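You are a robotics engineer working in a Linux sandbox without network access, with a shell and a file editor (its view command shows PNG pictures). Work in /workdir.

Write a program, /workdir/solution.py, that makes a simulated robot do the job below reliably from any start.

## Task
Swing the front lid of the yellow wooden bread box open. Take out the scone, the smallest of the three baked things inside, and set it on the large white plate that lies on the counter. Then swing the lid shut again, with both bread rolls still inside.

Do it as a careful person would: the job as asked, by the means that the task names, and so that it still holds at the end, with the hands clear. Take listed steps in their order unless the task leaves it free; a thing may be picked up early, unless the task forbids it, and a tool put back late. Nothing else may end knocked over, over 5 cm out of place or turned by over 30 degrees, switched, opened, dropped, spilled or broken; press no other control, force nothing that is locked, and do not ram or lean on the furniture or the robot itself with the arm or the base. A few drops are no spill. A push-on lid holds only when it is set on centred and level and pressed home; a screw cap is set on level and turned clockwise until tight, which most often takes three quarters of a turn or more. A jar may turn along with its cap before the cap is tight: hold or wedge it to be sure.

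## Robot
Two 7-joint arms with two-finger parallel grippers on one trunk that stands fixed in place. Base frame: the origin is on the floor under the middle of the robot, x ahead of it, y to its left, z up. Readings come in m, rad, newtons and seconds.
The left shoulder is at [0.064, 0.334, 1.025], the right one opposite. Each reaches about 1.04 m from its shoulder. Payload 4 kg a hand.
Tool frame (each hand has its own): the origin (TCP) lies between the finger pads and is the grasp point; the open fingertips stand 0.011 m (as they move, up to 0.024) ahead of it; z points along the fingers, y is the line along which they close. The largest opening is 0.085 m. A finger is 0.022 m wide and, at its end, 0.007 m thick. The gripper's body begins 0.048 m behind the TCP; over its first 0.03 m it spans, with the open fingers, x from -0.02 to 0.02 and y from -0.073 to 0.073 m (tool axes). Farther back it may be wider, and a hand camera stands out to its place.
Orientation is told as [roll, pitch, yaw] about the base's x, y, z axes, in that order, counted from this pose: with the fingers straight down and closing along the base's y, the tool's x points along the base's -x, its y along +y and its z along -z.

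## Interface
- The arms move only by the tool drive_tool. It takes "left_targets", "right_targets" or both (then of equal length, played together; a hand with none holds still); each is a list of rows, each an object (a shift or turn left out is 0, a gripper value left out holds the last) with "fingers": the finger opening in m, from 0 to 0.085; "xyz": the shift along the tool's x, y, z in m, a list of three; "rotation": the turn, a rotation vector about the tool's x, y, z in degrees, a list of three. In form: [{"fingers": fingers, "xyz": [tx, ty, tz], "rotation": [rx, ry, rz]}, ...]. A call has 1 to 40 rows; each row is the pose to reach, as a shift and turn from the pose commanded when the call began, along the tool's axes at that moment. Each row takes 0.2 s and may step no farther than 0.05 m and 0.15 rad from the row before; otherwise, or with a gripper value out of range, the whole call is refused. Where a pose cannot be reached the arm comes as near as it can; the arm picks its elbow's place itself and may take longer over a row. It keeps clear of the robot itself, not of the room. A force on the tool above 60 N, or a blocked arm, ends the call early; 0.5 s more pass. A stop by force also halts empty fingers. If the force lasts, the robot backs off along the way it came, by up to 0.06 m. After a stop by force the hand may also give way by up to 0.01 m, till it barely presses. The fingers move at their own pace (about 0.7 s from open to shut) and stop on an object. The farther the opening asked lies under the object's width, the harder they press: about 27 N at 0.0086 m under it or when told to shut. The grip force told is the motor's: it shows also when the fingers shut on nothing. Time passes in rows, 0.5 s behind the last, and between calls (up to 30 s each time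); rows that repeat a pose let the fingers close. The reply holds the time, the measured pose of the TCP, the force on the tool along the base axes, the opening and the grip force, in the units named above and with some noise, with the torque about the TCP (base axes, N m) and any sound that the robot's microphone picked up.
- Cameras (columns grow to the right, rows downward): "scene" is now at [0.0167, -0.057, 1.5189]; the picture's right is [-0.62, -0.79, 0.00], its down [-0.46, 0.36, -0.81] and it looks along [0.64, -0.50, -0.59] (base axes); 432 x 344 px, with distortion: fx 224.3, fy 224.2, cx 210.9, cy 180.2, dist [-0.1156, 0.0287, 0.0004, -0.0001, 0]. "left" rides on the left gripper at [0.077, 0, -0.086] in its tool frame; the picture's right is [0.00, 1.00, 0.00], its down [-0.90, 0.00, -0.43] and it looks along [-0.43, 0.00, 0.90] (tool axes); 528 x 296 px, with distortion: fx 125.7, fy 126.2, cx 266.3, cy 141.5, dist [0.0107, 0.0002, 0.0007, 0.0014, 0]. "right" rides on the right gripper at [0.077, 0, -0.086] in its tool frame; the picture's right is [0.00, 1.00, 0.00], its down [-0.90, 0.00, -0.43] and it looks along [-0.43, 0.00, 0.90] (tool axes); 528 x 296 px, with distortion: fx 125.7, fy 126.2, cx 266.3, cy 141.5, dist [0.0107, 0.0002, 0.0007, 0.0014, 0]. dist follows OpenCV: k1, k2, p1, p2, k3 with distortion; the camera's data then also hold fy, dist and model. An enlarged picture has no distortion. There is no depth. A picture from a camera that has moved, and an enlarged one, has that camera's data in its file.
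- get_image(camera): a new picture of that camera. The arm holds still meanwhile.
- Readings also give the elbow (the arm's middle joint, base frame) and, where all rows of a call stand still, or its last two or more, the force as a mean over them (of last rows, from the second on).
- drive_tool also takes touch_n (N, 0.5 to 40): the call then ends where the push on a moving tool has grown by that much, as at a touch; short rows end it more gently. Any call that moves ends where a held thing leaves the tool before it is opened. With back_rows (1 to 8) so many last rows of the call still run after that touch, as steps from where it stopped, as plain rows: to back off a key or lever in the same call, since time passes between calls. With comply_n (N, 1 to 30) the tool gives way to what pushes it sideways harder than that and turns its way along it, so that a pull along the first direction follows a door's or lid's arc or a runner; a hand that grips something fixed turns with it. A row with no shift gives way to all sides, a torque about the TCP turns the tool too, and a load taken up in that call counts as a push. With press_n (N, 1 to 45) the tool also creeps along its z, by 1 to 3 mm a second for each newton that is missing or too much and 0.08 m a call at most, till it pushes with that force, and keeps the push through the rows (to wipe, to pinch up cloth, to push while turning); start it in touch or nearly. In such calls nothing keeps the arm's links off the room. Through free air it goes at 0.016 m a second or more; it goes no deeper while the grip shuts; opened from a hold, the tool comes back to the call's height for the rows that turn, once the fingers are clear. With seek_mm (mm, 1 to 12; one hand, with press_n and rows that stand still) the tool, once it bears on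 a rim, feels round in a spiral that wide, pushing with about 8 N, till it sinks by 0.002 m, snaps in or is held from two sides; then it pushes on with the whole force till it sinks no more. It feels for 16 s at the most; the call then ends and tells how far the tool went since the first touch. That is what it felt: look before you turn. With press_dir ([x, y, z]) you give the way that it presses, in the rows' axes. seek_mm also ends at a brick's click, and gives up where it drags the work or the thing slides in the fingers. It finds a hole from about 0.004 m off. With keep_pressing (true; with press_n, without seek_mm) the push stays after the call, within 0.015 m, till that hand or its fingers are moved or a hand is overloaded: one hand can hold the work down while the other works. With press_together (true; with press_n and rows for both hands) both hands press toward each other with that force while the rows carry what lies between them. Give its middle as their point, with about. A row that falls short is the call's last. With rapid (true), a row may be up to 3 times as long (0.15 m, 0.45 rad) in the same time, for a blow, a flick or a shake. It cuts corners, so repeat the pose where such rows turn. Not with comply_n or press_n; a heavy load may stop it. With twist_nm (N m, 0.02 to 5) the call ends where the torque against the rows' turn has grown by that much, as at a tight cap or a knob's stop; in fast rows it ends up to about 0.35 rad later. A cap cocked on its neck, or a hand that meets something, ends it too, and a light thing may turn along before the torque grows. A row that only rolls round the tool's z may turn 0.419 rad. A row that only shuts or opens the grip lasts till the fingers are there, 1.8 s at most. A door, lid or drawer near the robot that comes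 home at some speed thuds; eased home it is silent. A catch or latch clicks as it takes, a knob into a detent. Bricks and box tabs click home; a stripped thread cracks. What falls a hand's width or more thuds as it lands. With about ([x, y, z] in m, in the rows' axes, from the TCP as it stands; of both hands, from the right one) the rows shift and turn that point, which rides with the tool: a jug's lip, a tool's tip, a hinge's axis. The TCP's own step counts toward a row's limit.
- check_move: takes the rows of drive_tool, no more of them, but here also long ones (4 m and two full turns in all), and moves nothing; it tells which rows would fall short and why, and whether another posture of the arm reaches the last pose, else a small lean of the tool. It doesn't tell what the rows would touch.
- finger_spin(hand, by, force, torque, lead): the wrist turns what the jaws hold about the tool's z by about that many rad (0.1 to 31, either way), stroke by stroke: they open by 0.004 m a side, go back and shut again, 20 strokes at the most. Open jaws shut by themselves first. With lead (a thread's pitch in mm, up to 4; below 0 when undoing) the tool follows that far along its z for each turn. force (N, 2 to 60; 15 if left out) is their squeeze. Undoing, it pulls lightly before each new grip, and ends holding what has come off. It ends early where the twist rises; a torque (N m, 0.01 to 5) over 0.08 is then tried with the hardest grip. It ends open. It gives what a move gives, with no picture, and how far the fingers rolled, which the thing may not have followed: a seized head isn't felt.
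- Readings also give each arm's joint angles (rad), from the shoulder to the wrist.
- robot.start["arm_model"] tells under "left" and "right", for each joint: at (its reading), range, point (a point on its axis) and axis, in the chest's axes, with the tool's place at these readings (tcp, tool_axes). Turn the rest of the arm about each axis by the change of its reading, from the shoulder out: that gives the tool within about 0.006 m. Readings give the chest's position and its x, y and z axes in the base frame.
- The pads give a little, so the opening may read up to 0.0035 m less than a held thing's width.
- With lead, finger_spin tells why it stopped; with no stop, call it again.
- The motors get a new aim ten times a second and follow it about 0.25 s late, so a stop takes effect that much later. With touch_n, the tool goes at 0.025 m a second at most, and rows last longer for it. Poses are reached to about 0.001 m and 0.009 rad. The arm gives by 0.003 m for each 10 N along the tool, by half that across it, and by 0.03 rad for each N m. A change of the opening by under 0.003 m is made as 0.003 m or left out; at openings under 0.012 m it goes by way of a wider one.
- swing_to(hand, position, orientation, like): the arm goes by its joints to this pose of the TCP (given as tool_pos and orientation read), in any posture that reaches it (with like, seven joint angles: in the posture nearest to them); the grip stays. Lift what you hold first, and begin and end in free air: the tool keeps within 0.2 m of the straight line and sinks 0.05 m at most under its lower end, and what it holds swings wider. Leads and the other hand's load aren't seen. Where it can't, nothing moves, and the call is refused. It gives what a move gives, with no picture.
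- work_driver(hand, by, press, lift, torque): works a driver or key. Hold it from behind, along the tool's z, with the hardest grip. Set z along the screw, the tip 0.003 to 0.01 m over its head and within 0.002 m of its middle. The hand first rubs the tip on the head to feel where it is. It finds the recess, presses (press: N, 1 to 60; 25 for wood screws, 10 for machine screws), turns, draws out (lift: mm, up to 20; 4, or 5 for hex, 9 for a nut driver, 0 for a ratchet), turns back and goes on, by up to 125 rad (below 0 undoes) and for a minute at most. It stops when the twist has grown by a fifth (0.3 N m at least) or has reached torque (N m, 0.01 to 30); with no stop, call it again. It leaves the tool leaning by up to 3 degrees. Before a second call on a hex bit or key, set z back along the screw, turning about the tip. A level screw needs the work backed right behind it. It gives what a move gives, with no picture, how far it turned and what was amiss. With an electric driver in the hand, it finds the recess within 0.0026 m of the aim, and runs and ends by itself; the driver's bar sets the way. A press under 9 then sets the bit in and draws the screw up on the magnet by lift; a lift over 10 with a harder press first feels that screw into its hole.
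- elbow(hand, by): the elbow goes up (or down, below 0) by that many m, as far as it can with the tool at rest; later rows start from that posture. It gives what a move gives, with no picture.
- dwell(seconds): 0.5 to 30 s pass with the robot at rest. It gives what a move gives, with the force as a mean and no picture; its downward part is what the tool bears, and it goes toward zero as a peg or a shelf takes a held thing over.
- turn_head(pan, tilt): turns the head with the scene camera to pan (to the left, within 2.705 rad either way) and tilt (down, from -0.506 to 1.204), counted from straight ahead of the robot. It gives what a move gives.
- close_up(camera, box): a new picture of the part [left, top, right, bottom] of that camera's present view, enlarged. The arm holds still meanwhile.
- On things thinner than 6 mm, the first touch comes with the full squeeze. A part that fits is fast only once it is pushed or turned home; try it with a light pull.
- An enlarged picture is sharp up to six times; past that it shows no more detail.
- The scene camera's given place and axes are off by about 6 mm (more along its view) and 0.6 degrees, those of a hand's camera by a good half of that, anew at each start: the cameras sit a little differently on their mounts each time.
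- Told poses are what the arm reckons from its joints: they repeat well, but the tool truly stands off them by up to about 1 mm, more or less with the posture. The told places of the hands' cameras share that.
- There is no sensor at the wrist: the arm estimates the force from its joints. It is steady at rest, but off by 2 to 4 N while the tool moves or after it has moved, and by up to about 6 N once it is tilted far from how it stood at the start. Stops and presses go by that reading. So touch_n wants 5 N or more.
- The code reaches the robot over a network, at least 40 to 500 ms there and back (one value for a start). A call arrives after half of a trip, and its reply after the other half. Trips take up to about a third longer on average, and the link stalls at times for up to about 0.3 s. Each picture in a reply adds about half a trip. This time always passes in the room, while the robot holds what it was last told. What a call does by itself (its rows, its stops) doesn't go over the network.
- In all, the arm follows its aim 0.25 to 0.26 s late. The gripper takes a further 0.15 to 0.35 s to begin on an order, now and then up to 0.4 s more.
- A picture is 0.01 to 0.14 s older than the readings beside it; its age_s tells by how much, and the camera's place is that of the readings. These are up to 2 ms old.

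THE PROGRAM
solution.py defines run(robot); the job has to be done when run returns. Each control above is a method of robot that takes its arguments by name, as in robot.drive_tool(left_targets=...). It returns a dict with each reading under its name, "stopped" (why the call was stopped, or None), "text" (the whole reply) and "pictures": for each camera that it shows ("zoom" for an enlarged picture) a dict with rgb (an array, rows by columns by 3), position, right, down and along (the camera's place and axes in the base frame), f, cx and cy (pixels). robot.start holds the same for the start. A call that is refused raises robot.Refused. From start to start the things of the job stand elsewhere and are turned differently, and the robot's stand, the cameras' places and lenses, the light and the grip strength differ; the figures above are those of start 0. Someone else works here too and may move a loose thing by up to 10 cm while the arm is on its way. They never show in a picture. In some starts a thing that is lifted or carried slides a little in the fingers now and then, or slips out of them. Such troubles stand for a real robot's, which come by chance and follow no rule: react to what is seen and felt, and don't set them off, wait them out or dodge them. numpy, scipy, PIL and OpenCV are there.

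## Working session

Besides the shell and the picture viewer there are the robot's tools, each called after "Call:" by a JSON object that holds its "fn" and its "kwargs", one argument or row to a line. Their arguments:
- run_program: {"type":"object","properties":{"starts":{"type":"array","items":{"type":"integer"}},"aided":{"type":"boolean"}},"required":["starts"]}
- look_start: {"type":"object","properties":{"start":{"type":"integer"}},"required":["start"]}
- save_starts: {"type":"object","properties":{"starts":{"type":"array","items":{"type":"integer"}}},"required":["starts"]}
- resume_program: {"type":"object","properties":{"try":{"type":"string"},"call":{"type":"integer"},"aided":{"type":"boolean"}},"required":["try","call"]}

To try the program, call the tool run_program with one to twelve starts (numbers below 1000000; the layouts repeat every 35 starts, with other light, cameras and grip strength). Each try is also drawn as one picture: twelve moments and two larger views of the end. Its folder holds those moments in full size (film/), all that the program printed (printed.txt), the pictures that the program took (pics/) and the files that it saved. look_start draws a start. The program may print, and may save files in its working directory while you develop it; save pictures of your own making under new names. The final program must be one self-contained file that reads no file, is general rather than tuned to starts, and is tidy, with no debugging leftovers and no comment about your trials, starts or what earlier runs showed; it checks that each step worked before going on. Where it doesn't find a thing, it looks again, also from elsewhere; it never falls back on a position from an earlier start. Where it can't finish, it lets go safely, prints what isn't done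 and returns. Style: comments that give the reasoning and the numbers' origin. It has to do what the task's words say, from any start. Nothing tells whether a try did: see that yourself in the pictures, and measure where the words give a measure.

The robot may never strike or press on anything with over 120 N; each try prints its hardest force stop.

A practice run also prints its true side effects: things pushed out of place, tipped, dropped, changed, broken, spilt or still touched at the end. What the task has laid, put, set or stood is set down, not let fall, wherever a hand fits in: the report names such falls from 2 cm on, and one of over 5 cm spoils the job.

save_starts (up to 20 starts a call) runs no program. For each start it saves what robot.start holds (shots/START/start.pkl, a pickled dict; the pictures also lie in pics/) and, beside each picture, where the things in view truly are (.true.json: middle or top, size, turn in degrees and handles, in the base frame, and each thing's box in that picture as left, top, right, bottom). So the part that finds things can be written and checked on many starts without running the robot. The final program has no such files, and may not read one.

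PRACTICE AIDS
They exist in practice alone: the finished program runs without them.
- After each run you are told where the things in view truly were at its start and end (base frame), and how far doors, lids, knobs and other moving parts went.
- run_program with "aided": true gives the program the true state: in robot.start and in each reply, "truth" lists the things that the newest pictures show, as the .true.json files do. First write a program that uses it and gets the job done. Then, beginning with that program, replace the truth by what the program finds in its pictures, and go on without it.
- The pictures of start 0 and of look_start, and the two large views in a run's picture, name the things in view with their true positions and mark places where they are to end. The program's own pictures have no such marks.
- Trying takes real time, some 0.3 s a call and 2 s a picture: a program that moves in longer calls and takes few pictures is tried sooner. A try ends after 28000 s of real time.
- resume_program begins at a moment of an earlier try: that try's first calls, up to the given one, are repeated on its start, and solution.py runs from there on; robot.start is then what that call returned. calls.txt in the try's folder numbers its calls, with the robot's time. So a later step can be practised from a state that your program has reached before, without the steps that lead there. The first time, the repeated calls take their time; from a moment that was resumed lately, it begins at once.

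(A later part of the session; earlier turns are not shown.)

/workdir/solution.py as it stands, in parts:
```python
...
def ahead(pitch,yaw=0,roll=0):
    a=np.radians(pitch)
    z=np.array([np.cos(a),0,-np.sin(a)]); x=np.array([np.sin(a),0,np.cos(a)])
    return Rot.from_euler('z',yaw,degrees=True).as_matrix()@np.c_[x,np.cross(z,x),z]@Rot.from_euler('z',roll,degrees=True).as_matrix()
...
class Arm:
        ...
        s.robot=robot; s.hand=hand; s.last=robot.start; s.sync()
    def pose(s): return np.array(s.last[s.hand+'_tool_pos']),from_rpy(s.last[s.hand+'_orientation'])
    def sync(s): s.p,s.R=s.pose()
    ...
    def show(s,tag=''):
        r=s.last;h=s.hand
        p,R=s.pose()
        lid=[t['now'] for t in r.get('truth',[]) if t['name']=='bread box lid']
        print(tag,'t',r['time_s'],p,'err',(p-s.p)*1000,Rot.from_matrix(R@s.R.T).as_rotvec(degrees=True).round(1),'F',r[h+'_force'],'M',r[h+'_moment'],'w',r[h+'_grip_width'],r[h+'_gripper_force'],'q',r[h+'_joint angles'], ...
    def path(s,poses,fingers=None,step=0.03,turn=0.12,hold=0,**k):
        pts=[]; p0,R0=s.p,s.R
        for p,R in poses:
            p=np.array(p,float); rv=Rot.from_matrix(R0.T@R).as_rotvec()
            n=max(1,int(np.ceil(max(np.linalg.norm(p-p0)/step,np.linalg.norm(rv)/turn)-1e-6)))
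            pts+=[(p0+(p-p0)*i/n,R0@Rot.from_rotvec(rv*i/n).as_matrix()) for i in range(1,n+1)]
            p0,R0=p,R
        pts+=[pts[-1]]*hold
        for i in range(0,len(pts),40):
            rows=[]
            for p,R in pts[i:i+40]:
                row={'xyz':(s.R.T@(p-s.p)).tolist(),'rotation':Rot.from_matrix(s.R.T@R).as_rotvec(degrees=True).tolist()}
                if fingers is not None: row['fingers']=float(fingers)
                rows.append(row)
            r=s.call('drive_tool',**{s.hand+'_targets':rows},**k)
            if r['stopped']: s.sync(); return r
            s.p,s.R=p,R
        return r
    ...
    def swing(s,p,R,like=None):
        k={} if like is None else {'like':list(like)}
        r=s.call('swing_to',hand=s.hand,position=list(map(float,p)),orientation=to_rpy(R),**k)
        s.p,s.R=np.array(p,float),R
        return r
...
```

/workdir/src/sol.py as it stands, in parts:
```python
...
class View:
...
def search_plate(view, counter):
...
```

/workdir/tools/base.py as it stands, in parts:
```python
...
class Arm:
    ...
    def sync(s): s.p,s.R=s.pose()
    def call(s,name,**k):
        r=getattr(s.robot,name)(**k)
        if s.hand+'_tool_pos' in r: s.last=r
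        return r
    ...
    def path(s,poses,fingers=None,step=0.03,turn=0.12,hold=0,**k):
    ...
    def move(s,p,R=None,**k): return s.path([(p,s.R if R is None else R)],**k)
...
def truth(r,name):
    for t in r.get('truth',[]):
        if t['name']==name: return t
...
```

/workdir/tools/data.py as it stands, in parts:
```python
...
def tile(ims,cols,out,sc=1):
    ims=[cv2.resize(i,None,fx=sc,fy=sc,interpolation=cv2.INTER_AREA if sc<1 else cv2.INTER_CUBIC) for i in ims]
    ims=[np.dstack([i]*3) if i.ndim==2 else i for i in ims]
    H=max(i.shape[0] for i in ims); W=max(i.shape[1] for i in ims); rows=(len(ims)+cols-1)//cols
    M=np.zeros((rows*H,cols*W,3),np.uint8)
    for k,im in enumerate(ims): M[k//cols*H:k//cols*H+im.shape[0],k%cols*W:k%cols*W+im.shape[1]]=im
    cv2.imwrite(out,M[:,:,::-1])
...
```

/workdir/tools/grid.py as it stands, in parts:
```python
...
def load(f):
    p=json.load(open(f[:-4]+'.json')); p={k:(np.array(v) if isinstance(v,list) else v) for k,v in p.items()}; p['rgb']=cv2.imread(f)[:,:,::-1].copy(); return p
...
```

Call:
{"fn": "resume_program", "kwargs": {
  "try": "013_start5",
  "call": 56,
  "aided": true
}}

```text
start 5: the program ran to its end; ended at 198 s after 73 calls; force stops 0; side effects: biscuit broken; picture: runs/022_start5/film.png
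truly, at the start (base frame, m): bread box lid middle [0.878, -0.25, 1.016], turned to -0.0 degrees (shut 0.0, open 50.0); supper plate middle [0.626, -0.396, 0.921], turned -158.0 degrees; front right burner knob middle [0.442, 0.17, 0.838], turned to 0.0 degrees (shut 0.0, open 200.0); front right burner grate middle [0.61, 0.232, 0.932], turned -90.0 degrees; back right burner knob middle [0.442, 0.248, 0.838], turned to 0.0 degrees (shut 0.0, open 200.0)
truly, at the end (base frame, m): bread box lid middle [0.979, -0.25, 1.068], turned to 49.6 degrees (shut 0.0, open 50.0); scone middle [0.921, -0.153, 0.954], turned -80.0 degrees; supper plate middle [0.626, -0.396, 0.921], turned -158.0 degrees; bread roll middle [0.97, -0.25, 0.953]; bread box middle [0.95, -0.25, 1.001], turned -90.0 degrees; butter dish middle [0.99, -0.117, 1.095], turned -86.0 degrees; butter dish cover middle [0.99, -0.117, 1.131], turned -86.0 degrees; creamer middle [0.985, -0.215, 1.131], turned -90.0 degrees; bread roll middle [0.97, -0.36, 0.953]; toothpick jar middle [1.0, -0.28, 1.134], turned -90.0 degrees; fire extinguisher middle [1.032, -0.008, 1.148], turned -90.0 degrees; honey bottle middle [0.99, -0.37, 1.163], turned -90.0 degrees; extinguisher lever middle [1.032, -0.023, 1.277], turned to -0.0 degrees (shut 0.0, open 14.0); corner chest top drawer middle [0.685, -0.399, 0.752], slid to 0.0 (shut 0.0, open 0.4); back right burner grate middle [0.835, 0.232, 0.932], turned -90.0 degrees; left toaster lever middle [0.886, -0.546, 1.046], slid to -0.0 (shut 0.0, open 0.066)
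truly, parts that move: bread box lid turns from 0 (shut) to 50 (open) degrees: -0 at the start, -0 to 49.6 on the way, 49.6 at the end; front right burner knob turns from 0 (shut) to 200 (open) degrees: 0 at the start, 0 to 0 on the way, 0 at the end; back right burner knob turns from 0 (shut) to 200 (open) degrees: 0 at the start, 0 to 0 on the way, 0 at the end; extinguisher lever turns from 0 (shut) to 14 (open) degrees: -0 at the start, -0 to -0 on the way, -0 at the end; corner chest top drawer slides from 0 (shut) to 400 (open) mm: 0 at the start, 0 to 0 on the way, 0 at the end; left toaster lever slides from 0 (shut) to 66 (open) mm: -0 at the start, -0 to -0 on the way, -0 at the end
62: dt1.3 62.4/0.1 62.4/0.2
58: dt2.3 58.0/0.7 58.4/0.9 LEFT
66: dt1.3 66.0/0.0 66.0/0.1 | 62: dt1.4 62.0/0.8 62.0/0.2 | 58: dt1.5 68.0/0.0 61.2/0.1 LEFT | 54: dt1.7 55.3/6.1 56.4/4.4 LEFT
66: dt1.5 66.4/0.2 66.4/0.1 | 61: dt1.3 61.2/0.0 61.2/0.4 | 56: dt2.0 58.8/6.1 56.8/0.6 LEFT
66: dt1.3 66.0/0.1 66.0/0.0 | 62.9: dt1.4 62.8/0.1 62.8/0.1 | 59.8: dt1.4 60.5/1.0 60.5/0.7 | 56.7: dt1.6 62.8/2.7 57.2/1.3 LEFT
61: dt1.3 60.8/0.1 60.8/0.0
57: dt1.5 57.6/1.4 57.6/1.5
65: dt1.3 65.3/0.1 65.3/0.1 | 61: dt1.3 61.2/0.4 61.2/0.1 | 57: dt1.5 56.0/2.3 56.0/1.6
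63: dt1.3 63.2/0.0 63.2/0.0 | 58.5: dt1.3 58.8/1.1 58.8/0.9
66: dt1.3 66.4/0.1 66.4/0.1 | 62.9: dt1.4 63.2/0.0 63.2/0.1 | 59.8: dt1.4 60.8/0.9 60.8/0.1 | 56.7: dt1.8 57.6/3.2 57.2/1.0 LEFT
60: dt1.5 60.5/1.4 60.5/1.0
{'name': 'scone', 'centre': [0.921, -0.153, 0.954], 'size': [0.069, 0.068, 0.048], 'yaw': -80.0, 'tilt': 0, 'foot_top_z': [0.93, 0.978]}
```

```bash
cd /workdir; cat > tools/e22.py <<'EOF'
def run(robot):
    A=Arm(robot); R=A.R.copy()
    for dx,dz in [(0,4),(0,8),(0,0),(6,4),(-6,4),(0,-3),(0,12)]:
        c=np.array(truth(robot.get_image(camera='right'),'scone')['centre'])
        A.move(c+np.array([dx,0,dz])/1000,R,step=0.005); t=A.last['time_s']
        out=[]
        for w in [63,59.5,56]:
            r=robot.drive_tool(right_targets=[{'fingers':w/1000}]); dt=r['time_s']-t
            d=robot.dwell(seconds=0.5); t=d['time_s']
            out.append(f"{w}: dt{dt:.1f} {r['right_grip_width']*1000:.1f}/{r['right_gripper_force']} {d['right_grip_width']*1000:.1f}/{d['right_gripper_force']}"+(' LEFT' if r['stopped'] else ''))
        A.call('drive_tool',right_targets=[{'fingers':0.085}]); A.sync()
        print(dx,dz,' | '.join(out))
EOF
cat tools/base.py tools/e22.py > solution.py
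```

```text
(no output)
```

Call:
{"fn": "resume_program", "kwargs": {
  "try": "013_start5",
  "call": 56,
  "aided": true
}}

```text
start 5: the program ran to its end; ended at 161 s after 63 calls; force stops 0; side effects: biscuit broken; picture: runs/023_start5/film.png
truly, at the start (base frame, m): bread box lid middle [0.878, -0.25, 1.016], turned to -0.0 degrees (shut 0.0, open 50.0); supper plate middle [0.626, -0.396, 0.921], turned -158.0 degrees; front right burner knob middle [0.442, 0.17, 0.838], turned to 0.0 degrees (shut 0.0, open 200.0); front right burner grate middle [0.61, 0.232, 0.932], turned -90.0 degrees; back right burner knob middle [0.442, 0.248, 0.838], turned to 0.0 degrees (shut 0.0, open 200.0)
truly, at the end (base frame, m): bread box lid middle [0.979, -0.25, 1.068], turned to 49.6 degrees (shut 0.0, open 50.0); scone middle [0.919, -0.15, 0.954], turned -79.0 degrees; supper plate middle [0.626, -0.396, 0.921], turned -158.0 degrees; bread roll middle [0.97, -0.25, 0.953]; bread box middle [0.95, -0.25, 1.001], turned -90.0 degrees; butter dish middle [0.99, -0.117, 1.095], turned -86.0 degrees; butter dish cover middle [0.99, -0.117, 1.131], turned -86.0 degrees; creamer middle [0.985, -0.215, 1.131], turned -90.0 degrees; bread roll middle [0.97, -0.36, 0.953]; toothpick jar middle [1.0, -0.28, 1.134], turned -90.0 degrees; fire extinguisher middle [1.032, -0.008, 1.148], turned -90.0 degrees; honey bottle middle [0.99, -0.37, 1.163], turned -90.0 degrees; extinguisher lever middle [1.032, -0.023, 1.277], turned to -0.0 degrees (shut 0.0, open 14.0); back right burner grate middle [0.835, 0.232, 0.932], turned -90.0 degrees; corner chest top drawer middle [0.685, -0.399, 0.752], slid to 0.0 (shut 0.0, open 0.4); left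 toaster lever middle [0.886, -0.546, 1.046], slid to -0.0 (shut 0.0, open 0.066)
truly, parts that move: bread box lid turns from 0 (shut) to 50 (open) degrees: -0 at the start, -0 to 49.6 on the way, 49.6 at the end; front right burner knob turns from 0 (shut) to 200 (open) degrees: 0 at the start, 0 to 0 on the way, 0 at the end; back right burner knob turns from 0 (shut) to 200 (open) degrees: 0 at the start, 0 to 0 on the way, 0 at the end; extinguisher lever turns from 0 (shut) to 14 (open) degrees: -0 at the start, -0 to -0 on the way, -0 at the end; corner chest top drawer slides from 0 (shut) to 400 (open) mm: 0 at the start, 0 to 0 on the way, 0 at the end; left toaster lever slides from 0 (shut) to 66 (open) mm: -0 at the start, -0 to -0 on the way, -0 at the end
0 4 63: dt1.3 63.2/0.1 63.2/0.1 | 59.5: dt1.4 58.8/1.0 58.8/0.9 | 56: dt1.1 56.0/2.7 56.0/2.5
0 8 63: dt1.5 63.2/0.1 63.2/0.0 | 59.5: dt1.4 59.5/0.4 59.5/0.4 | 56: dt1.1 55.3/3.8 55.3/2.4
0 0 63: dt1.3 63.2/0.0 63.2/0.0 | 59.5: dt1.4 59.5/0.8 59.5/0.8 | 56: dt2.2 56.8/1.3 56.8/1.0 LEFT
6 4 63: dt1.3 63.2/0.2 63.2/0.1 | 59.5: dt1.4 59.5/0.6 59.5/0.7 | 56: dt1.1 52.8/14.8 56.8/1.0
-6 4 63: dt1.3 63.2/0.0 63.2/0.2 | 59.5: dt1.4 59.5/0.9 59.5/0.9 | 56: dt2.0 56.8/1.2 56.8/1.5 LEFT
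0 -3 63: dt1.3 63.2/0.1 63.2/0.0 | 59.5: dt1.5 60.1/1.0 59.5/0.3 | 56: dt1.3 54.9/3.0 54.9/2.8
0 12 63: dt1.5 63.2/0.1 63.2/0.0 | 59.5: dt1.5 59.5/1.0 59.5/0.9 | 56: dt1.3 54.9/3.3 54.9/2.6
```

Call:
{"fn": "resume_program", "kwargs": {
  "try": "013_start0",
  "call": 44,
  "aided": true
}}

```text
start 0: the program ran to its end; ended at 138 s after 63 calls; force stops 0; side effects: none; picture: runs/024_start0/film.png
truly, at the start (base frame, m): bread box lid middle [0.878, -0.3, 1.016], turned to -0.0 degrees (shut 0.0, open 50.0); supper plate middle [0.605, -0.567, 0.921], turned 157.0 degrees; front right burner grate middle [0.61, 0.182, 0.932], turned -90.0 degrees; front right burner knob middle [0.442, 0.12, 0.838], turned to 0.0 degrees (shut 0.0, open 200.0); back right burner knob middle [0.442, 0.198, 0.838], turned to 0.0 degrees (shut 0.0, open 200.0)
truly, at the end (base frame, m): bread box lid middle [0.98, -0.3, 1.068], turned to 49.8 degrees (shut 0.0, open 50.0); scone middle [0.912, -0.193, 0.954], turned -78.0 degrees; supper plate middle [0.605, -0.567, 0.921], turned 157.0 degrees; bread roll middle [0.97, -0.301, 0.953]; bread box middle [0.949, -0.3, 1.001], turned -90.0 degrees; butter dish middle [0.99, -0.167, 1.095], turned -86.0 degrees; butter dish cover middle [0.99, -0.167, 1.131], turned -86.0 degrees; creamer middle [0.985, -0.265, 1.131], turned -90.0 degrees; bread roll middle [0.97, -0.41, 0.953]; toothpick jar middle [1.0, -0.33, 1.134], turned -90.0 degrees; fire extinguisher middle [1.032, -0.059, 1.148], turned -90.0 degrees; honey bottle middle [0.99, -0.42, 1.163], turned -90.0 degrees; extinguisher lever middle [1.032, -0.073, 1.277], turned to -0.0 degrees (shut 0.0, open 14.0); back right burner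 grate middle [0.835, 0.182, 0.932], turned -90.0 degrees; corner chest top drawer middle [0.685, -0.449, 0.752], slid to 0.0 (shut 0.0, open 0.4); left toaster lever middle [0.886, -0.596, 1.046], slid to -0.0 (shut 0.0, open 0.066)
truly, parts that move: bread box lid turns from 0 (shut) to 50 (open) degrees: -0 at the start, -0 to 49.9 on the way, 49.8 at the end; front right burner knob turns from 0 (shut) to 200 (open) degrees: 0 at the start, 0 to 0 on the way, 0 at the end; back right burner knob turns from 0 (shut) to 200 (open) degrees: 0 at the start, 0 to 0 on the way, 0 at the end; extinguisher lever turns from 0 (shut) to 14 (open) degrees: -0 at the start, -0 to -0 on the way, -0 at the end; corner chest top drawer slides from 0 (shut) to 400 (open) mm: 0 at the start, 0 to 0 on the way, 0 at the end; left toaster lever slides from 0 (shut) to 66 (open) mm: -0 at the start, -0 to -0 on the way, -0 at the end
0 4 63: dt1.4 64.1/1.3 63.7/1.0 | 59.5: dt1.4 60.5/1.8 60.5/1.4 | 56: dt1.3 57.2/3.5 57.2/3.8
0 8 63: dt1.2 63.7/0.4 63.7/0.8 | 59.5: dt1.0 60.5/2.2 60.5/1.9 | 56: dt1.2 57.6/2.2 57.6/3.1
0 0 63: dt1.2 63.7/0.9 63.7/1.1 | 59.5: dt1.3 60.5/2.3 60.5/1.6 | 56: dt1.3 57.6/2.7 57.6/2.4
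6 4 63: dt1.3 63.7/1.0 63.7/0.5 | 59.5: dt2.2 60.1/2.4 60.5/1.9 | 56: dt1.1 57.6/2.6 57.6/2.5
-6 4 63: dt1.3 63.7/1.4 63.7/0.2 | 59.5: dt1.1 60.5/2.2 60.5/2.0 | 56: dt1.2 57.6/3.2 57.6/2.5
0 -3 63: dt1.2 63.7/1.1 63.7/0.3 | 59.5: dt1.1 60.5/3.2 60.5/2.0 | 56: dt1.1 57.6/2.8 57.6/3.1
0 12 63: dt1.3 63.7/1.1 63.7/0.3 | 59.5: dt1.2 60.1/1.9 60.1/2.0 | 56: dt1.2 57.2/3.0 57.2/3.1
```

```bash
cd /workdir; ls shots | tr '\n' ' '; cat tools/data.py | head -40; cat > tools/t10.py <<'EOF'
import sys,pickle,json,glob,numpy as np,io,contextlib
sys.path.insert(0,'src'); import sol
for d in sorted(glob.glob('shots/*'),key=lambda s:int(s.split('/')[1])):
    st=pickle.load(open(d+'/start.pkl','rb'))
    T=[t for f in glob.glob(d+'/pics/*.true.json') for t in (lambda j: j if isinstance(j,list) else j.get('things',j))(json.load(open(f)))]
    pl=[t for t in T if t['name']=='supper plate'][0]; c=np.array(pl.get('centre',pl.get('middle')))
    bx=[t for t in T if t['name']=='bread box lid']; by=bx[0].get('centre',bx[0].get('middle'))[1] if bx else np.nan
    s=io.StringIO()
    with contextlib.redirect_stdout(s): p=sol.search_plate(sol.View(st['pictures']['scene']),0.91)
    x,y,sh=map(float,s.getvalue().split()[1:])
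    print(d[6:],c[:2],'dy %.2f'%(c[1]-by),'err %.0f'%(1000*np.hypot(x-c[0],y-c[1])),'%.2f'%sh,end=' | ')
EOF
python tools/t10.py
```

```text
0 1 10 11 12 13 14 15 16 17 18 19 2 20 21 22 23 24 25 26 27 28 29 3 30 31 32 33 34 4 5 6 7 8 9 import pickle,glob,numpy as np,cv2
def loadall(pat='runs/009_start*'):
    out={}
    for d in sorted(glob.glob(pat)):
        D=pickle.load(open(glob.glob(d+'/**/data.pkl',recursive=True)[0],'rb'))
        out[int(d.split('start')[1])]=D
    return out
def pic(r): return list(r['pictures'].values())[0]
def tile(ims,cols,out,sc=1):
    ims=[cv2.resize(i,None,fx=sc,fy=sc,interpolation=cv2.INTER_AREA if sc<1 else cv2.INTER_CUBIC) for i in ims]
    ims=[np.dstack([i]*3) if i.ndim==2 else i for i in ims]
    H=max(i.shape[0] for i in ims); W=max(i.shape[1] for i in ims); rows=(len(ims)+cols-1)//cols
    M=np.zeros((rows*H,cols*W,3),np.uint8)
    for k,im in enumerate(ims): M[k//cols*H:k//cols*H+im.shape[0],k%cols*W:k%cols*W+im.shape[1]]=im
    cv2.imwrite(out,M[:,:,::-1])
import json
def loadpic(path):
    p=json.load(open(path[:-4]+'.json')); p={k:(np.array(v) if isinstance(v,list) else v) for k,v in p.items()}
    p['rgb']=cv2.imread(path)[:,:,::-1].copy(); return p
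0 [ 0.605 -0.567] dy -0.27 err 3 0.69 | 1 [ 0.57  -0.299] dy -0.05 err 13 0.92 | 2 [ 0.62  -0.462] dy -0.16 err 5 0.88 | 3 [ 0.56  -0.345] dy -0.09 err 15 0.96 | 4 [ 0.591 -0.583] dy -0.33 err 9 0.92 | 5 [ 0.626 -0.396] dy -0.15 err 6 0.96 | 6 [ 0.613 -0.284] dy -0.03 err 3 0.90 | 7 [ 0.607 -0.296] dy -0.05 err 9 0.92 | 8 [ 0.578 -0.589] dy -0.24 err 22 0.94 | 9 [ 0.605 -0.483] dy -0.23 err 13 0.92 | 10 [ 0.601 -0.602] dy -0.30 err 6 0.60 | 11 [ 0.616 -0.518] dy -0.17 err 5 0.98 | 12 [ 0.585 -0.552] dy -0.30 err 17 0.96 | 13 [ 0.628 -0.412] dy -0.16 err 13 0.96 | 14 [ 0.617 -0.59 ] dy -0.34 err 6 0.79 | 15 [ 0.635 -0.374] dy -0.07 err 8 0.88 | 16 [ 0.64  -0.374] dy -0.12 err 6 0.96 | 17 [ 0.628 -0.375] dy -0.12 err 8 0.88 | 18 [ 0.624 -0.503] dy -0.25 err 18 0.92 | 19 [ 0.598 -0.358] dy -0.11 err 17 1.00 | 20 [ 0.594 -0.547] dy -0.30 err 6 0.90 | 21 [ 0.652 -0.457] dy -0.21 err 5 0.85 | 22 [ 0.669 -0.509] dy -0.21 err 10 0.75 | 23 [ 0.629 -0.354] dy -0.05 err 10 1.00 | 24 [ 0.585 -0.447] dy -0.10 err 9 0.94 | 25 [ 0.604 -0.26 ] dy 0.04 err 12 1.00 | 26 [ 0.603 -0.315] dy -0.07 err 13 0.96 | 27 [ 0.637 -0.421] dy -0.07 err 14 0.96 | 28 [ 0.596 -0.303] dy -0.05 err 13 0.98 | 29 [ 0.638 -0.441] dy -0.19 err 10 0.40 | 30 [ 0.572 -0.355] dy -0.05 err 19 1.00 | 31 [ 0.651 -0.549] dy -0.30 err 346 0.10 | 32 [ 0.615 -0.277] dy -0.03 err 7 0.94 | 33 [ 0.636 -0.642] dy -0.39 err 10 0.71 | 34 [ 0.641 -0.38 ] dy -0.13 err 8 0.83 | 
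```

```bash
cd /workdir; cp src/sol.py src/sol_v1.py; cat > src/sol.py <<'EOF'
"""Open the bread box, set the scone on the plate, and shut the box again.

The right hand does the work, with its fingers pointing ahead and its camera on top. There is no
depth, so things are found by laying their known outlines over the pictures. Each step is checked
in a new picture or by the grip before the next begins. Lengths are in metres, angles in degrees.
"""
import cv2
import numpy as np
from scipy.ndimage import gaussian_filter1d, map_coordinates
from scipy.optimize import least_squares
from scipy.spatial.transform import Rotation

X, Y, Z = np.eye(3)

# The robot, from its description and its arm model. Lengths on the hand are in the tool frame.
FINGERS_DOWN = np.diag([-1.0, 1.0, -1.0])  # the tool's axes at orientation zero
CAMERA_AT = np.array([0.077, 0.0, -0.0865])
CAMERA_AXES = np.array([[0.0, -0.9029, -0.4298], [1.0, 0.0, 0.0], [0.0, -0.4298, 0.9029]])  # right, down, along
SHOULDER = np.array([0.064, -0.334, 1.025])
WRIST_BEHIND = 0.309
WIDE = 0.085
KNUCKLES_Y, KNUCKLES_BEHIND = 0.073, 0.06  # the widest part of the open hand
PAD_TIP, PAD_LOW, PAD_TOP = 0.0084, -0.011, 0.0061  # edges of the open fingertips that the camera sees

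# Postures. The left hand waits out of the head camera's view. From the lookout, above the counter's
# edge and below the wall cabinets, the right hand sees the whole counter; these joint angles put
# its elbow up and its wrist straight ahead, which keeps the forearm off the counter.
LEFT_REST = np.array([0.36, 0.33, 1.25])
LOOKOUT = np.array([0.56, -0.33, 1.15])
LOOKOUT_JOINTS = [0.0, -0.1, 0.0, 2.3, 0.0, -0.3, 0.0]

# Shapes of the things, measured in pictures of them. The box's frame has its origin in the middle
# of the lid's hinge line, x to the back, y to the left, z up; angles about the hinge rise from the front.
FOOT_X, FOOT_Z = -0.1562, -0.0205  # the lower front edge
SIDE_Y, SIDE_R, INNER_Y = 0.1991, 0.1591, 0.186  # the side walls: outer face, curved edge, inner face
COUNTER_Z, FLOOR_Z = -0.022, -0.002
LID_R, LID_OPEN = 0.147, 50.0
KNOB_R, KNOB_ANGLE, KNOB_WIDTH = 0.163, 6.3, 0.0175
PLATE_R, PLATE_RIM, PLATE_WELL = 0.115, 0.022, 0.005  # radius, and heights over the counter
BUN_HEIGHT, SCONE_WIDTH = 0.046, 0.068
SCONE = (0.033, 1.4)  # radius, and the power of the superellipse that is its profile
ROLL = (0.044, 1.6)

# The scone gives about 3 mm a newton and keeps a dent from 7 N on, so this is a squeeze of about
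# 2 N: several times its weight, and far from harm.
SQUASH = 0.0075
ON_PLATE = 0.045  # within this of the plate's middle the scone stands in the well
OPEN_AIR_PITCH = 33  # at this pitch no part of the hand is lower than the fingertips


class Unfinished(Exception):
    """A step cannot be done, even after trying again."""


# Geometry

def unit(v):
    return v / np.linalg.norm(v, axis=-1, keepdims=True)


def ramp(value, zero, one):
    """A soft threshold, from 0 at `zero` to 1 at `one`."""
    return np.clip((value - zero) / (one - zero), 0.0, 1.0)


def apart(a, b):
    """The distance as seen from above."""
    return np.linalg.norm(a[..., :2] - b[..., :2], axis=-1)


def turned(axis, degrees):
    return Rotation.from_rotvec(np.radians(degrees) * axis).as_matrix()


def facing(pitch, yaw=0.0):
    """Tool axes with the camera on top and the fingers `pitch` below level, `yaw` left of ahead."""
    return turned(Z, yaw) @ turned(Y, pitch) @ np.column_stack([Z, -Y, X])


def on_arc(radius, degrees, y):
    """Points round the lid's hinge line, in the box's frame."""
    angle = np.radians(degrees)
    return np.stack(np.broadcast_arrays(-radius * np.cos(angle), y, radius * np.sin(angle)), axis=-1)


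def on_circle(radius, count=48):
    turn = np.linspace(0, 2 * np.pi, count, endpoint=False)
    return radius * np.column_stack([np.cos(turn), np.sin(turn), np.zeros(count)])


def grid(xs, ys, zs):
    return np.stack(np.meshgrid(xs, ys, zs), axis=-1).reshape(-1, 3)


def spots_round(point, reach, step):
    steps = np.arange(-reach, reach, step)
    return point + grid(steps, steps, 0.0)


# Seeing

class View:
    """A picture with its camera. `mount` corrects the camera's told pose: a shift and a rotation vector."""

    def __init__(self, picture, mount=np.zeros(6)):
        self.picture = picture
        told = np.column_stack([picture[k] for k in ("right", "down", "along")])
        self.axes = told @ Rotation.from_rotvec(mount[3:]).as_matrix()
        self.position = picture["position"] + told @ mount[:3]
        self.tool_axes = told @ CAMERA_AXES.T
        self.tool = picture["position"] - self.tool_axes @ CAMERA_AT
        self.rgb = cv2.GaussianBlur(picture["rgb"].astype(np.float32), (0, 0), 0.8)
        self.red, green, self.blue = self.rgb.transpose(2, 0, 1)
        # Ratios of colours change little with light and shade; the 10 keeps grain in the dark out.
        self.hue = (green - self.blue) / np.maximum(self.red - self.blue, 10.0)  # 0 red, 1 yellow
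        self.pale = self.blue / (self.red + 10.0)  # 0 pure colour, 1 white

    def project(self, points):
        p = self.picture
        local = (points - self.position) @ self.axes
        depth = np.maximum(local[..., 2], 1e-3)
        x, y = local[..., 0] / depth, local[..., 1] / depth
        if "dist" in p:
            k1, k2, p1, p2, _ = p["dist"]
            r2 = x * x + y * y
            gain = 1 + k1 * r2 + k2 * r2 * r2
            x, y = (x * gain + 2 * p1 * x * y + p2 * (r2 + 2 * x * x),
                    y * gain + 2 * p2 * x * y + p1 * (r2 + 2 * y * y))
        return np.stack([p["cx"] + p["f"] * x, p["cy"] + p.get("fy", p["f"]) * y], axis=-1)

    def remounted(self, points, mount):
        """Move points so that this camera sees them where one corrected by `mount` would."""
        local = ((points - self.position) @ self.axes - mount[:3]) @ Rotation.from_rotvec(mount[3:]).as_matrix()
        return self.position + local @ self.axes.T

    def at_pixels(self, image, pixels):
        return map_coordinates(image, [pixels[..., 1], pixels[..., 0]], order=1, cval=np.nan)

    def at(self, image, points):
        """The image's values where these points show, nan outside of it."""
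        return self.at_pixels(image, self.project(points))

    # Maps of how much each pixel looks like a material. The limits lie between the colours that
    # the material and its surroundings have in pictures: yellow wood on an orange counter, and so on.

    def wood(self):
        return ramp(self.hue, 0.40, 0.56) * ramp(self.pale, 0.72, 0.52) * ramp(self.red, 50, 110)

    def counter(self):
        return ramp(self.hue, 0.54, 0.46) * ramp(self.pale, 0.50, 0.30) * ramp(self.red, 30, 60)

    def china(self):
        return ramp(self.pale, 0.30, 0.62) * ramp(self.red, 50, 100)

    def crust(self):
        return ramp(self.pale, 0.02, 0.15) * ramp(self.pale, 0.70, 0.58) * ramp(self.red, 50, 100)

    def hand(self):
        return -np.sqrt(np.maximum(self.red - np.minimum(self.blue, 90), 0) + 10)

    def outward(self, points, tangents, away):
        """Normals of an outline, square to the line of sight and on the side of `away`."""
        normals = unit(np.cross(tangents, points - self.position))
        return normals * np.sign(np.sum(normals * away, axis=-1, keepdims=True))

    def find_edges(self, image, points, normals, reach, least):
        """Find the image's steepest fall across an outline, within about `reach` of each point.

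        Returns the edge pixels, the directions of search, and where the fall exceeds `least` a pixel.
        """
        pixels = self.project(points)
        across = unit(normals @ self.axes[:, :2])
        span = reach * self.picture["f"] / ((points - self.position) @ self.axes[:, 2])
        widest = int(np.clip(span.max(), 2, 60)) + 3
        steps = np.arange(-widest, widest + 0.1, 0.5)
        profile = self.at_pixels(image, pixels[:, None] + steps[:, None] * across[:, None])
        fall = np.nan_to_num(-2 * gaussian_filter1d(profile, 1.5, axis=1, order=1, mode="nearest"))
        weighted = fall * ramp(np.abs(steps) / np.maximum(span, 2)[:, None], 1.6, 0.4)
        best = np.clip(weighted.argmax(axis=1), 1, len(steps) - 2)
        # A parabola through three samples places the edge between them.
        before, peak, after = (fall[np.arange(len(best)), best + k] for k in (-1, 0, 1))
        offset = steps[best] + 0.25 * np.clip((after - before) / np.maximum(2 * peak - before - after, 1e-6), -1, 1)
        return pixels + offset[:, None] * across, across, peak > least


def fit_outlines(sights, guess, spread, reaches):
    """Move outlines onto the edges in pictures, with an ever shorter reach.

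    A sight is (view, image, least fall, outline), and outline(view, params) gives points and
    normals. `spread` is how far the guess may be off. Returns the parameters and the share of
    the outlines that lies on edges.
    """
    guess, spread = np.array(guess, float), np.array(spread)
    params = guess
    for reach in reaches:
        found = [view.find_edges(image, *outline(view, params), reach, least) for view, image, least, outline in sights]

        def misses(trial):
            parts = []
            for (view, _, _, outline), (pixels, across, seen) in zip(sights, found):
                points = outline(view, trial)[0]
                per_pixel = (points - view.position) @ view.axes[:, 2] / view.picture["f"]
                parts.append((np.sum((view.project(points) - pixels) * across, axis=1) * per_pixel)[seen])
            return np.concatenate(parts)

        def residuals(trial):
            # A Cauchy loss, so that edges of other things count little.
            scaled = misses(trial) / (reach / 4)
            return np.concatenate([np.sign(scaled) * np.sqrt(np.log1p(scaled ** 2)), (trial - guess) / spread])

        params = least_squares(residuals, params, x_scale=spread, max_nfev=15).x
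    return params, np.sum(np.abs(misses(params)) < reaches[-1] / 2) / sum(len(f[2]) for f in found)


def pad_outline(view, mount):
    """The edges of the open fingertips. Their place is known, so they show how the camera is mounted."""
    points, tangents, away = [], [], []
    for side in (1, -1):
        y = side * WIDE / 2
        for start, end, out in (([-0.007, y, PAD_TIP], [0.005, y, PAD_TIP], Z),
                                ([PAD_LOW, y, -0.02], [PAD_LOW, y, 0.003], -X),
                                ([PAD_TOP, y + side * 0.002, 0.011], [PAD_TOP, y + side * 0.007, 0.011], Z)):
            points.append(np.linspace(start, end, 10))
            tangents.append(np.tile(np.subtract(end, start), (10, 1)))
            away.append(np.tile(out, (10, 1)))
    points, tangents, away = (np.vstack(part) @ view.tool_axes.T for part in (points, tangents, away))
    points = view.remounted(view.tool + points, mount)
    return points, view.outward(points, tangents, away)


def rough_mount(view):
    """The camera's shift, up to three times its stated error, that best fits the black fingertips."""
    points, normals = pad_outline(view, np.zeros(6))
    steps = np.arange(-0.012, 0.0121, 0.001)
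    shifts = grid(steps, steps, steps)
    moved = points - (shifts @ view.axes.T)[:, None]
    dark = view.hand()
    contrast = np.nan_to_num(view.at(dark, moved - 0.001 * normals) - view.at(dark, moved + 0.001 * normals))
    return np.concatenate([shifts[np.minimum(contrast, 4).mean(axis=1).argmax()], np.zeros(3)])


class Box:
    """The bread box's pose: the middle of the hinge line and the turn about the vertical."""

    SPREAD = [0.03, 0.03, 0.03, 5.0]  # loose enough for the pictures to decide

    def __init__(self, params):
        self.params = np.array(params, float)
        self.hinge, self.yaw = self.params[:3], self.params[3]
        self.axes = turned(Z, self.yaw)
        self.counter = self.hinge[2] + COUNTER_Z

    def world(self, local):
        return self.hinge + np.asarray(local) @ self.axes.T

    def local(self, points):
        return (points - self.hinge) @ self.axes

    def holds(self, points):
        local = self.local(points)
        return (local[..., 0] > FOOT_X) & (np.abs(local[..., 1]) < INNER_Y)

    def floor_spots(self):
        """Where on the floor a bun can stand."""
        return self.world(grid(np.arange(-0.15, 0.05, 0.003), np.arange(-0.156, 0.157, 0.003), FLOOR_Z))


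def box_outline(view, params, mount=np.zeros(6)):
    """The lower front edge and the curved edges of the side walls, which show whatever the lid does."""
    box = Box(params)
    angles = np.linspace(-2, 60, 24)
    foot = np.linspace([FOOT_X, -0.18, FOOT_Z], [FOOT_X, 0.18, FOOT_Z], 36)
    points = np.vstack([foot, on_arc(SIDE_R, angles, SIDE_Y), on_arc(SIDE_R, angles, -SIDE_Y)])
    tangents = np.vstack([np.tile(Y, (36, 1))] + [on_arc(1.0, angles + 90, 0.0)] * 2)
    away = np.vstack([np.tile(-X - Z, (36, 1)), np.tile(Y, (24, 1)), np.tile(-Y, (24, 1))])
    points = view.remounted(box.world(points), mount)
    return points, view.outward(points, tangents @ box.axes.T, away @ box.axes.T)


def solid_wood(box, view):
    """The wood map with gaps of up to 3 cm filled, such as the dark slits beside the lid."""
    stripe = 0.03 * view.picture["f"] / np.linalg.norm(box.world([FOOT_X, 0, 0]) - view.position)
    return cv2.morphologyEx(view.wood(), cv2.MORPH_CLOSE, np.ones((1, int(stripe) | 1), np.uint8))


def refine_box(box, view, reaches):
    params, share = fit_outlines([(view, solid_wood(box, view), 0.08, box_outline)], box.params, Box.SPREAD, reaches)
    return Box(params), share


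def search_box(view):
    """Of all poses within the arm's reach, the one with wood on its front and none round it; or None."""
    wood = cv2.GaussianBlur(view.wood(), (0, 0), 1.5)
    angles = np.linspace(0, 60, 5)
    inner = np.vstack([on_arc(LID_R, angles, y) for y in np.linspace(-0.18, 0.18, 5)])
    outer = [np.linspace([FOOT_X - 0.02, -0.19, FOOT_Z], [FOOT_X - 0.02, 0.19, FOOT_Z], 5),
             on_arc(SIDE_R, angles, SIDE_Y + 0.025), on_arc(SIDE_R, angles, -SIDE_Y - 0.025)]
    hinges = grid(np.arange(0.7, 1.16, 0.02), np.arange(-0.8, 0.2, 0.015), np.arange(0.78, 1.08, 0.02))

    def woodenness(points, yaw, unseen):
        return np.nan_to_num(view.at(wood, hinges[:, None] + points @ turned(Z, yaw).T), nan=unseen).mean(axis=1)

    found = []
    for yaw in range(-30, 31, 10):
        score = woodenness(inner, yaw, 0) - np.mean([woodenness(points, yaw, 0.5) for points in outer], axis=0)
        for index in np.argsort(-score)[:2]:
            if score[index] > 0.5:
                found.append(refine_box(Box([*hinges[index], yaw]), view, (0.03, 0.015, 0.008)))
    box, share = max(found, key=lambda fit: fit[1], default=(None, 0))
    return box if share > 0.6 else None


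def calibrate(box, pad_picture, other_pictures):
    """Fit the box's pose and the camera's mount together, to pictures from several places.

    The knob is narrower than the camera's stated error would allow for; this brings the error
    to about 2 mm. Returns the box, the mount and the share of the outlines that fits.
    """
    pads = View(pad_picture)
    mount = rough_mount(pads)
    box = refine_box(box, View(pad_picture, mount), (0.02, 0.01, 0.005))[0]
    sights = [(pads, pads.hand(), 0.4, lambda view, p: pad_outline(view, p[4:]))]
    for view in map(View, [pad_picture, *other_pictures]):
        sights.append((view, solid_wood(box, view), 0.08, lambda view, p: box_outline(view, p[:4], p[4:])))
    spread = Box.SPREAD + [0.003] * 3 + [0.0025] * 3  # the mount's stated error, in m and rad
    params, share = fit_outlines(sights, np.concatenate([box.params, mount]), spread, (0.004, 0.003, 0.002))
    return Box(params[:4]), params[4:], share


def lid_angle(box, view):
    """The angle of the lid's lower edge: going up, the shade below it gives way to the lit lid."""
    angles = np.arange(-6, 66, 0.1)
    light = np.log(view.at(view.red, box.world(on_arc(LID_R, angles[:, None], np.linspace(-0.16, 0.16, 64)))) + 20)
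    step = np.median(np.nan_to_num(gaussian_filter1d(light, 10, axis=0, order=1)), axis=1)
    return angles[step.argmax()]


def search_plate(view, counter, near):
    """The middle of the plate's well, from a ring of white china with counter round it; or None.

    The white stove's edge can pass for a third of such a ring, so a first find needs half of it.
    Near a known place less will do, as the hand or the arm may hide the rest. The plate can have
    been moved from there by 10 cm.
    """
    if near is None:
        centres, least = grid(np.arange(0.3, 1.0, 0.008), np.arange(-1.0, 0.3, 0.008), counter + PLATE_RIM), 0.5
    else:
        centres, least = spots_round(np.array([*near[:2], counter + PLATE_RIM]), 0.13, 0.005), 0.3
    china, orange = view.china(), view.counter()
    rim = view.at(china, centres[:, None] + on_circle(PLATE_R - 0.01, 24))
    beyond = view.at(orange, centres[:, None] + on_circle(PLATE_R + 0.01, 24))
    x, y, z = centres[np.nan_to_num(rim * beyond).mean(axis=1).argmax()]

    def outline(view, params):
        points = [params[0], params[1], z] + on_circle(params[2])
        return points, view.outward(points, np.cross(Z, on_circle(1.0)), on_circle(1.0))

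    (x, y, _), share = fit_outlines([(view, china - orange, 0.15, outline)],
                                    [x, y, PLATE_R], [0.02, 0.02, 0.002], (0.015, 0.008))
    log('plate', round(x, 4), round(y, 4), round(share, 2))  # DEV
    return np.array([x, y, counter + PLATE_WELL]) if share > least else None


def bun_outline(view, centres, radius, power):
    """The outlines of buns at these centres: for each normal square to a ray, the farthest point along it."""
    sight = centres - view.position
    lean = radius / np.maximum(np.linalg.norm(sight, axis=-1, keepdims=True), 2 * radius)
    sight = unit(sight)
    side = unit(np.cross(sight, Z))
    cos, sin, _ = on_circle(1.0, 36).T
    around = np.multiply.outer(cos, side) + np.multiply.outer(sin, np.cross(side, sight))
    normals = around * np.sqrt(1 - lean ** 2) - sight * lean
    wide = radius * np.linalg.norm(normals[..., :2], axis=-1, keepdims=True)
    high = BUN_HEIGHT / 2 * np.abs(normals[..., 2:])
    extent = (wide ** power + high ** power) ** (1 / power)
    level = unit(normals * [1, 1, 0]) * radius * (wide / extent) ** (power - 1)
    rise = Z * np.sign(normals[..., 2:]) * BUN_HEIGHT / 2 * (high / extent) ** (power - 1)
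    return centres + level + rise, normals


IS_BUN = 0.56  # a bun's match is about 0.7 or more, that of anything else 0.5 at most


def match_bun(view, feet, shape):
    """For a bun standing at each of `feet`: the share of its outline on an edge, if there is crust inside."""
    centres = feet + Z * BUN_HEIGHT / 2
    points, normals = bun_outline(view, centres, *shape)
    inner, outer = view.project(points - 0.0025 * normals), view.project(points + 0.0025 * normals)
    change = [view.at_pixels(band, inner) - view.at_pixels(band, outer) for band in view.rgb.transpose(2, 0, 1)]
    edge = ramp(np.nan_to_num(np.linalg.norm(change, axis=0)), 23, 46).mean(axis=0)  # well over the grain
    crust = view.crust()
    inside = np.mean([view.at(crust, centres + part * (points[::3] - centres)) for part in (0.3, 0.7)], axis=(0, 1))
    return edge * ramp(np.nan_to_num(inside), 0.2, 0.55)


def search_buns(view, feet):
    """The places of all scones and of all rolls, told apart by their size."""
    small, large = match_bun(view, feet, SCONE), match_bun(view, feet, ROLL)
    score, scones, rolls = np.maximum(small, large), [], []
    while score.max() > IS_BUN:
        best = score.argmax()
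        near = apart(feet, feet[best]) < 0.06  # DEV
        log('  bun', feet[best], small[near].max().round(2), large[near].max().round(2))  # DEV
        (scones if small[best] > large[best] else rolls).append(feet[best])
        score[apart(feet, feet[best]) < SCONE_WIDTH] = 0
    log('  next', score.max().round(2))  # DEV
    return scones, rolls


# Moving

class Arm:
    """One arm, driven by poses (position, axes) in the base frame."""

    def __init__(self, robot, side):
        self.robot, self.side = robot, side
        self.reading = robot.start
        self.aim = self.pose()

    def read(self, name):
        return self.reading[f"{self.side}_{name}"]

    def pose(self):
        turn = Rotation.from_euler("xyz", self.read("orientation")).as_matrix()
        return np.array(self.read("tool_pos")), turn @ FINGERS_DOWN

    def miss(self, position):
        return np.linalg.norm(self.pose()[0] - position)

    def drive(self, rows, **guard):
        self.reading = self.robot.drive_tool(**{self.side + "_targets": rows}, **guard)
        return not self.reading["stopped"]

    def follow(self, poses, fingers=None, step=0.03, loaded=False, **guard):
        """Go straight from pose to pose, by `step` and 4 rad/m of it a row. Returns whether it ran through.

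        Rows count from the pose last commanded. A free arm stands there; a `loaded` one gives a
        little, so the last aim is the better guess.
        """
        path = [self.aim if loaded else self.pose()]
        for position, axes in poses:
            start, start_axes = path[-1]
            turn = Rotation.from_matrix(start_axes.T @ axes).as_rotvec()
            count = 1 + int(max(np.linalg.norm(position - start) / step, np.linalg.norm(turn) / (4 * step)))
            path += [(start + (position - start) * k / count,
                      start_axes @ Rotation.from_rotvec(turn * k / count).as_matrix()) for k in range(1, count + 1)]
        for first in range(1, len(path), 40):
            start, start_axes = path[first - 1]
            rows = [{"xyz": ((position - start) @ start_axes).tolist(),
                     "rotation": Rotation.from_matrix(start_axes.T @ axes).as_rotvec(degrees=True).tolist(),
                     **({} if fingers is None else {"fingers": fingers})} for position, axes in path[first:first + 40]]
            if not self.drive(rows, **guard):
                self.show(path[first:first + 40][-1])  # DEV
                self.aim = self.pose()
                return False
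            self.show(path[first:first + 40][-1])  # DEV
        self.aim = path[-1]
        return True

    def show(self, aim):  # DEV
        r = self.reading  # DEV
        log('t', r['time_s'], self.pose()[0], 'err', ((self.pose()[0] - aim[0]) * 1000).round(1), 'F', self.read('force'), 'w', self.read('grip_width'), self.read('gripper_force'), 'q', np.round(self.read('joint angles'), 2), (r['stopped'] or '').split(';')[0], [l for l in r['text'].split('\n') if not l.startswith(('left_', 'right_', 'right joints', 'left joints', 'stopped', 'chest', 'head', 'time_s'))] or '')  # DEV

    def go(self, position, axes=None, **options):
        """Go through free air, and check that the hand got there."""
        for _ in range(2):
            self.follow([(position, self.pose()[1] if axes is None else axes)], **options)
            if self.miss(position) < 0.006:
                return
        raise Unfinished(f"the {self.side} hand could not get to {np.round(position, 2)}")

    def back_off(self, distance):
        position, axes = self.pose()
        self.go(position - distance * axes[:, 2])

    def swing(self, position, axes, like):
        orientation = Rotation.from_matrix(axes @ FINGERS_DOWN).as_euler("xyz")
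        self.reading = self.robot.swing_to(hand=self.side, position=position.tolist(),
                                           orientation=orientation.tolist(), like=like)
        self.show((position, axes))  # DEV
        if self.miss(position) > 0.02:
            raise Unfinished(f"the {self.side} arm could not swing to {np.round(position, 2)}")

    def set_fingers(self, opening):
        self.drive([{"fingers": float(opening)}] * 3)  # the further rows cover the gripper's late start
        self.show(self.aim)  # DEV

    def grip_force(self):
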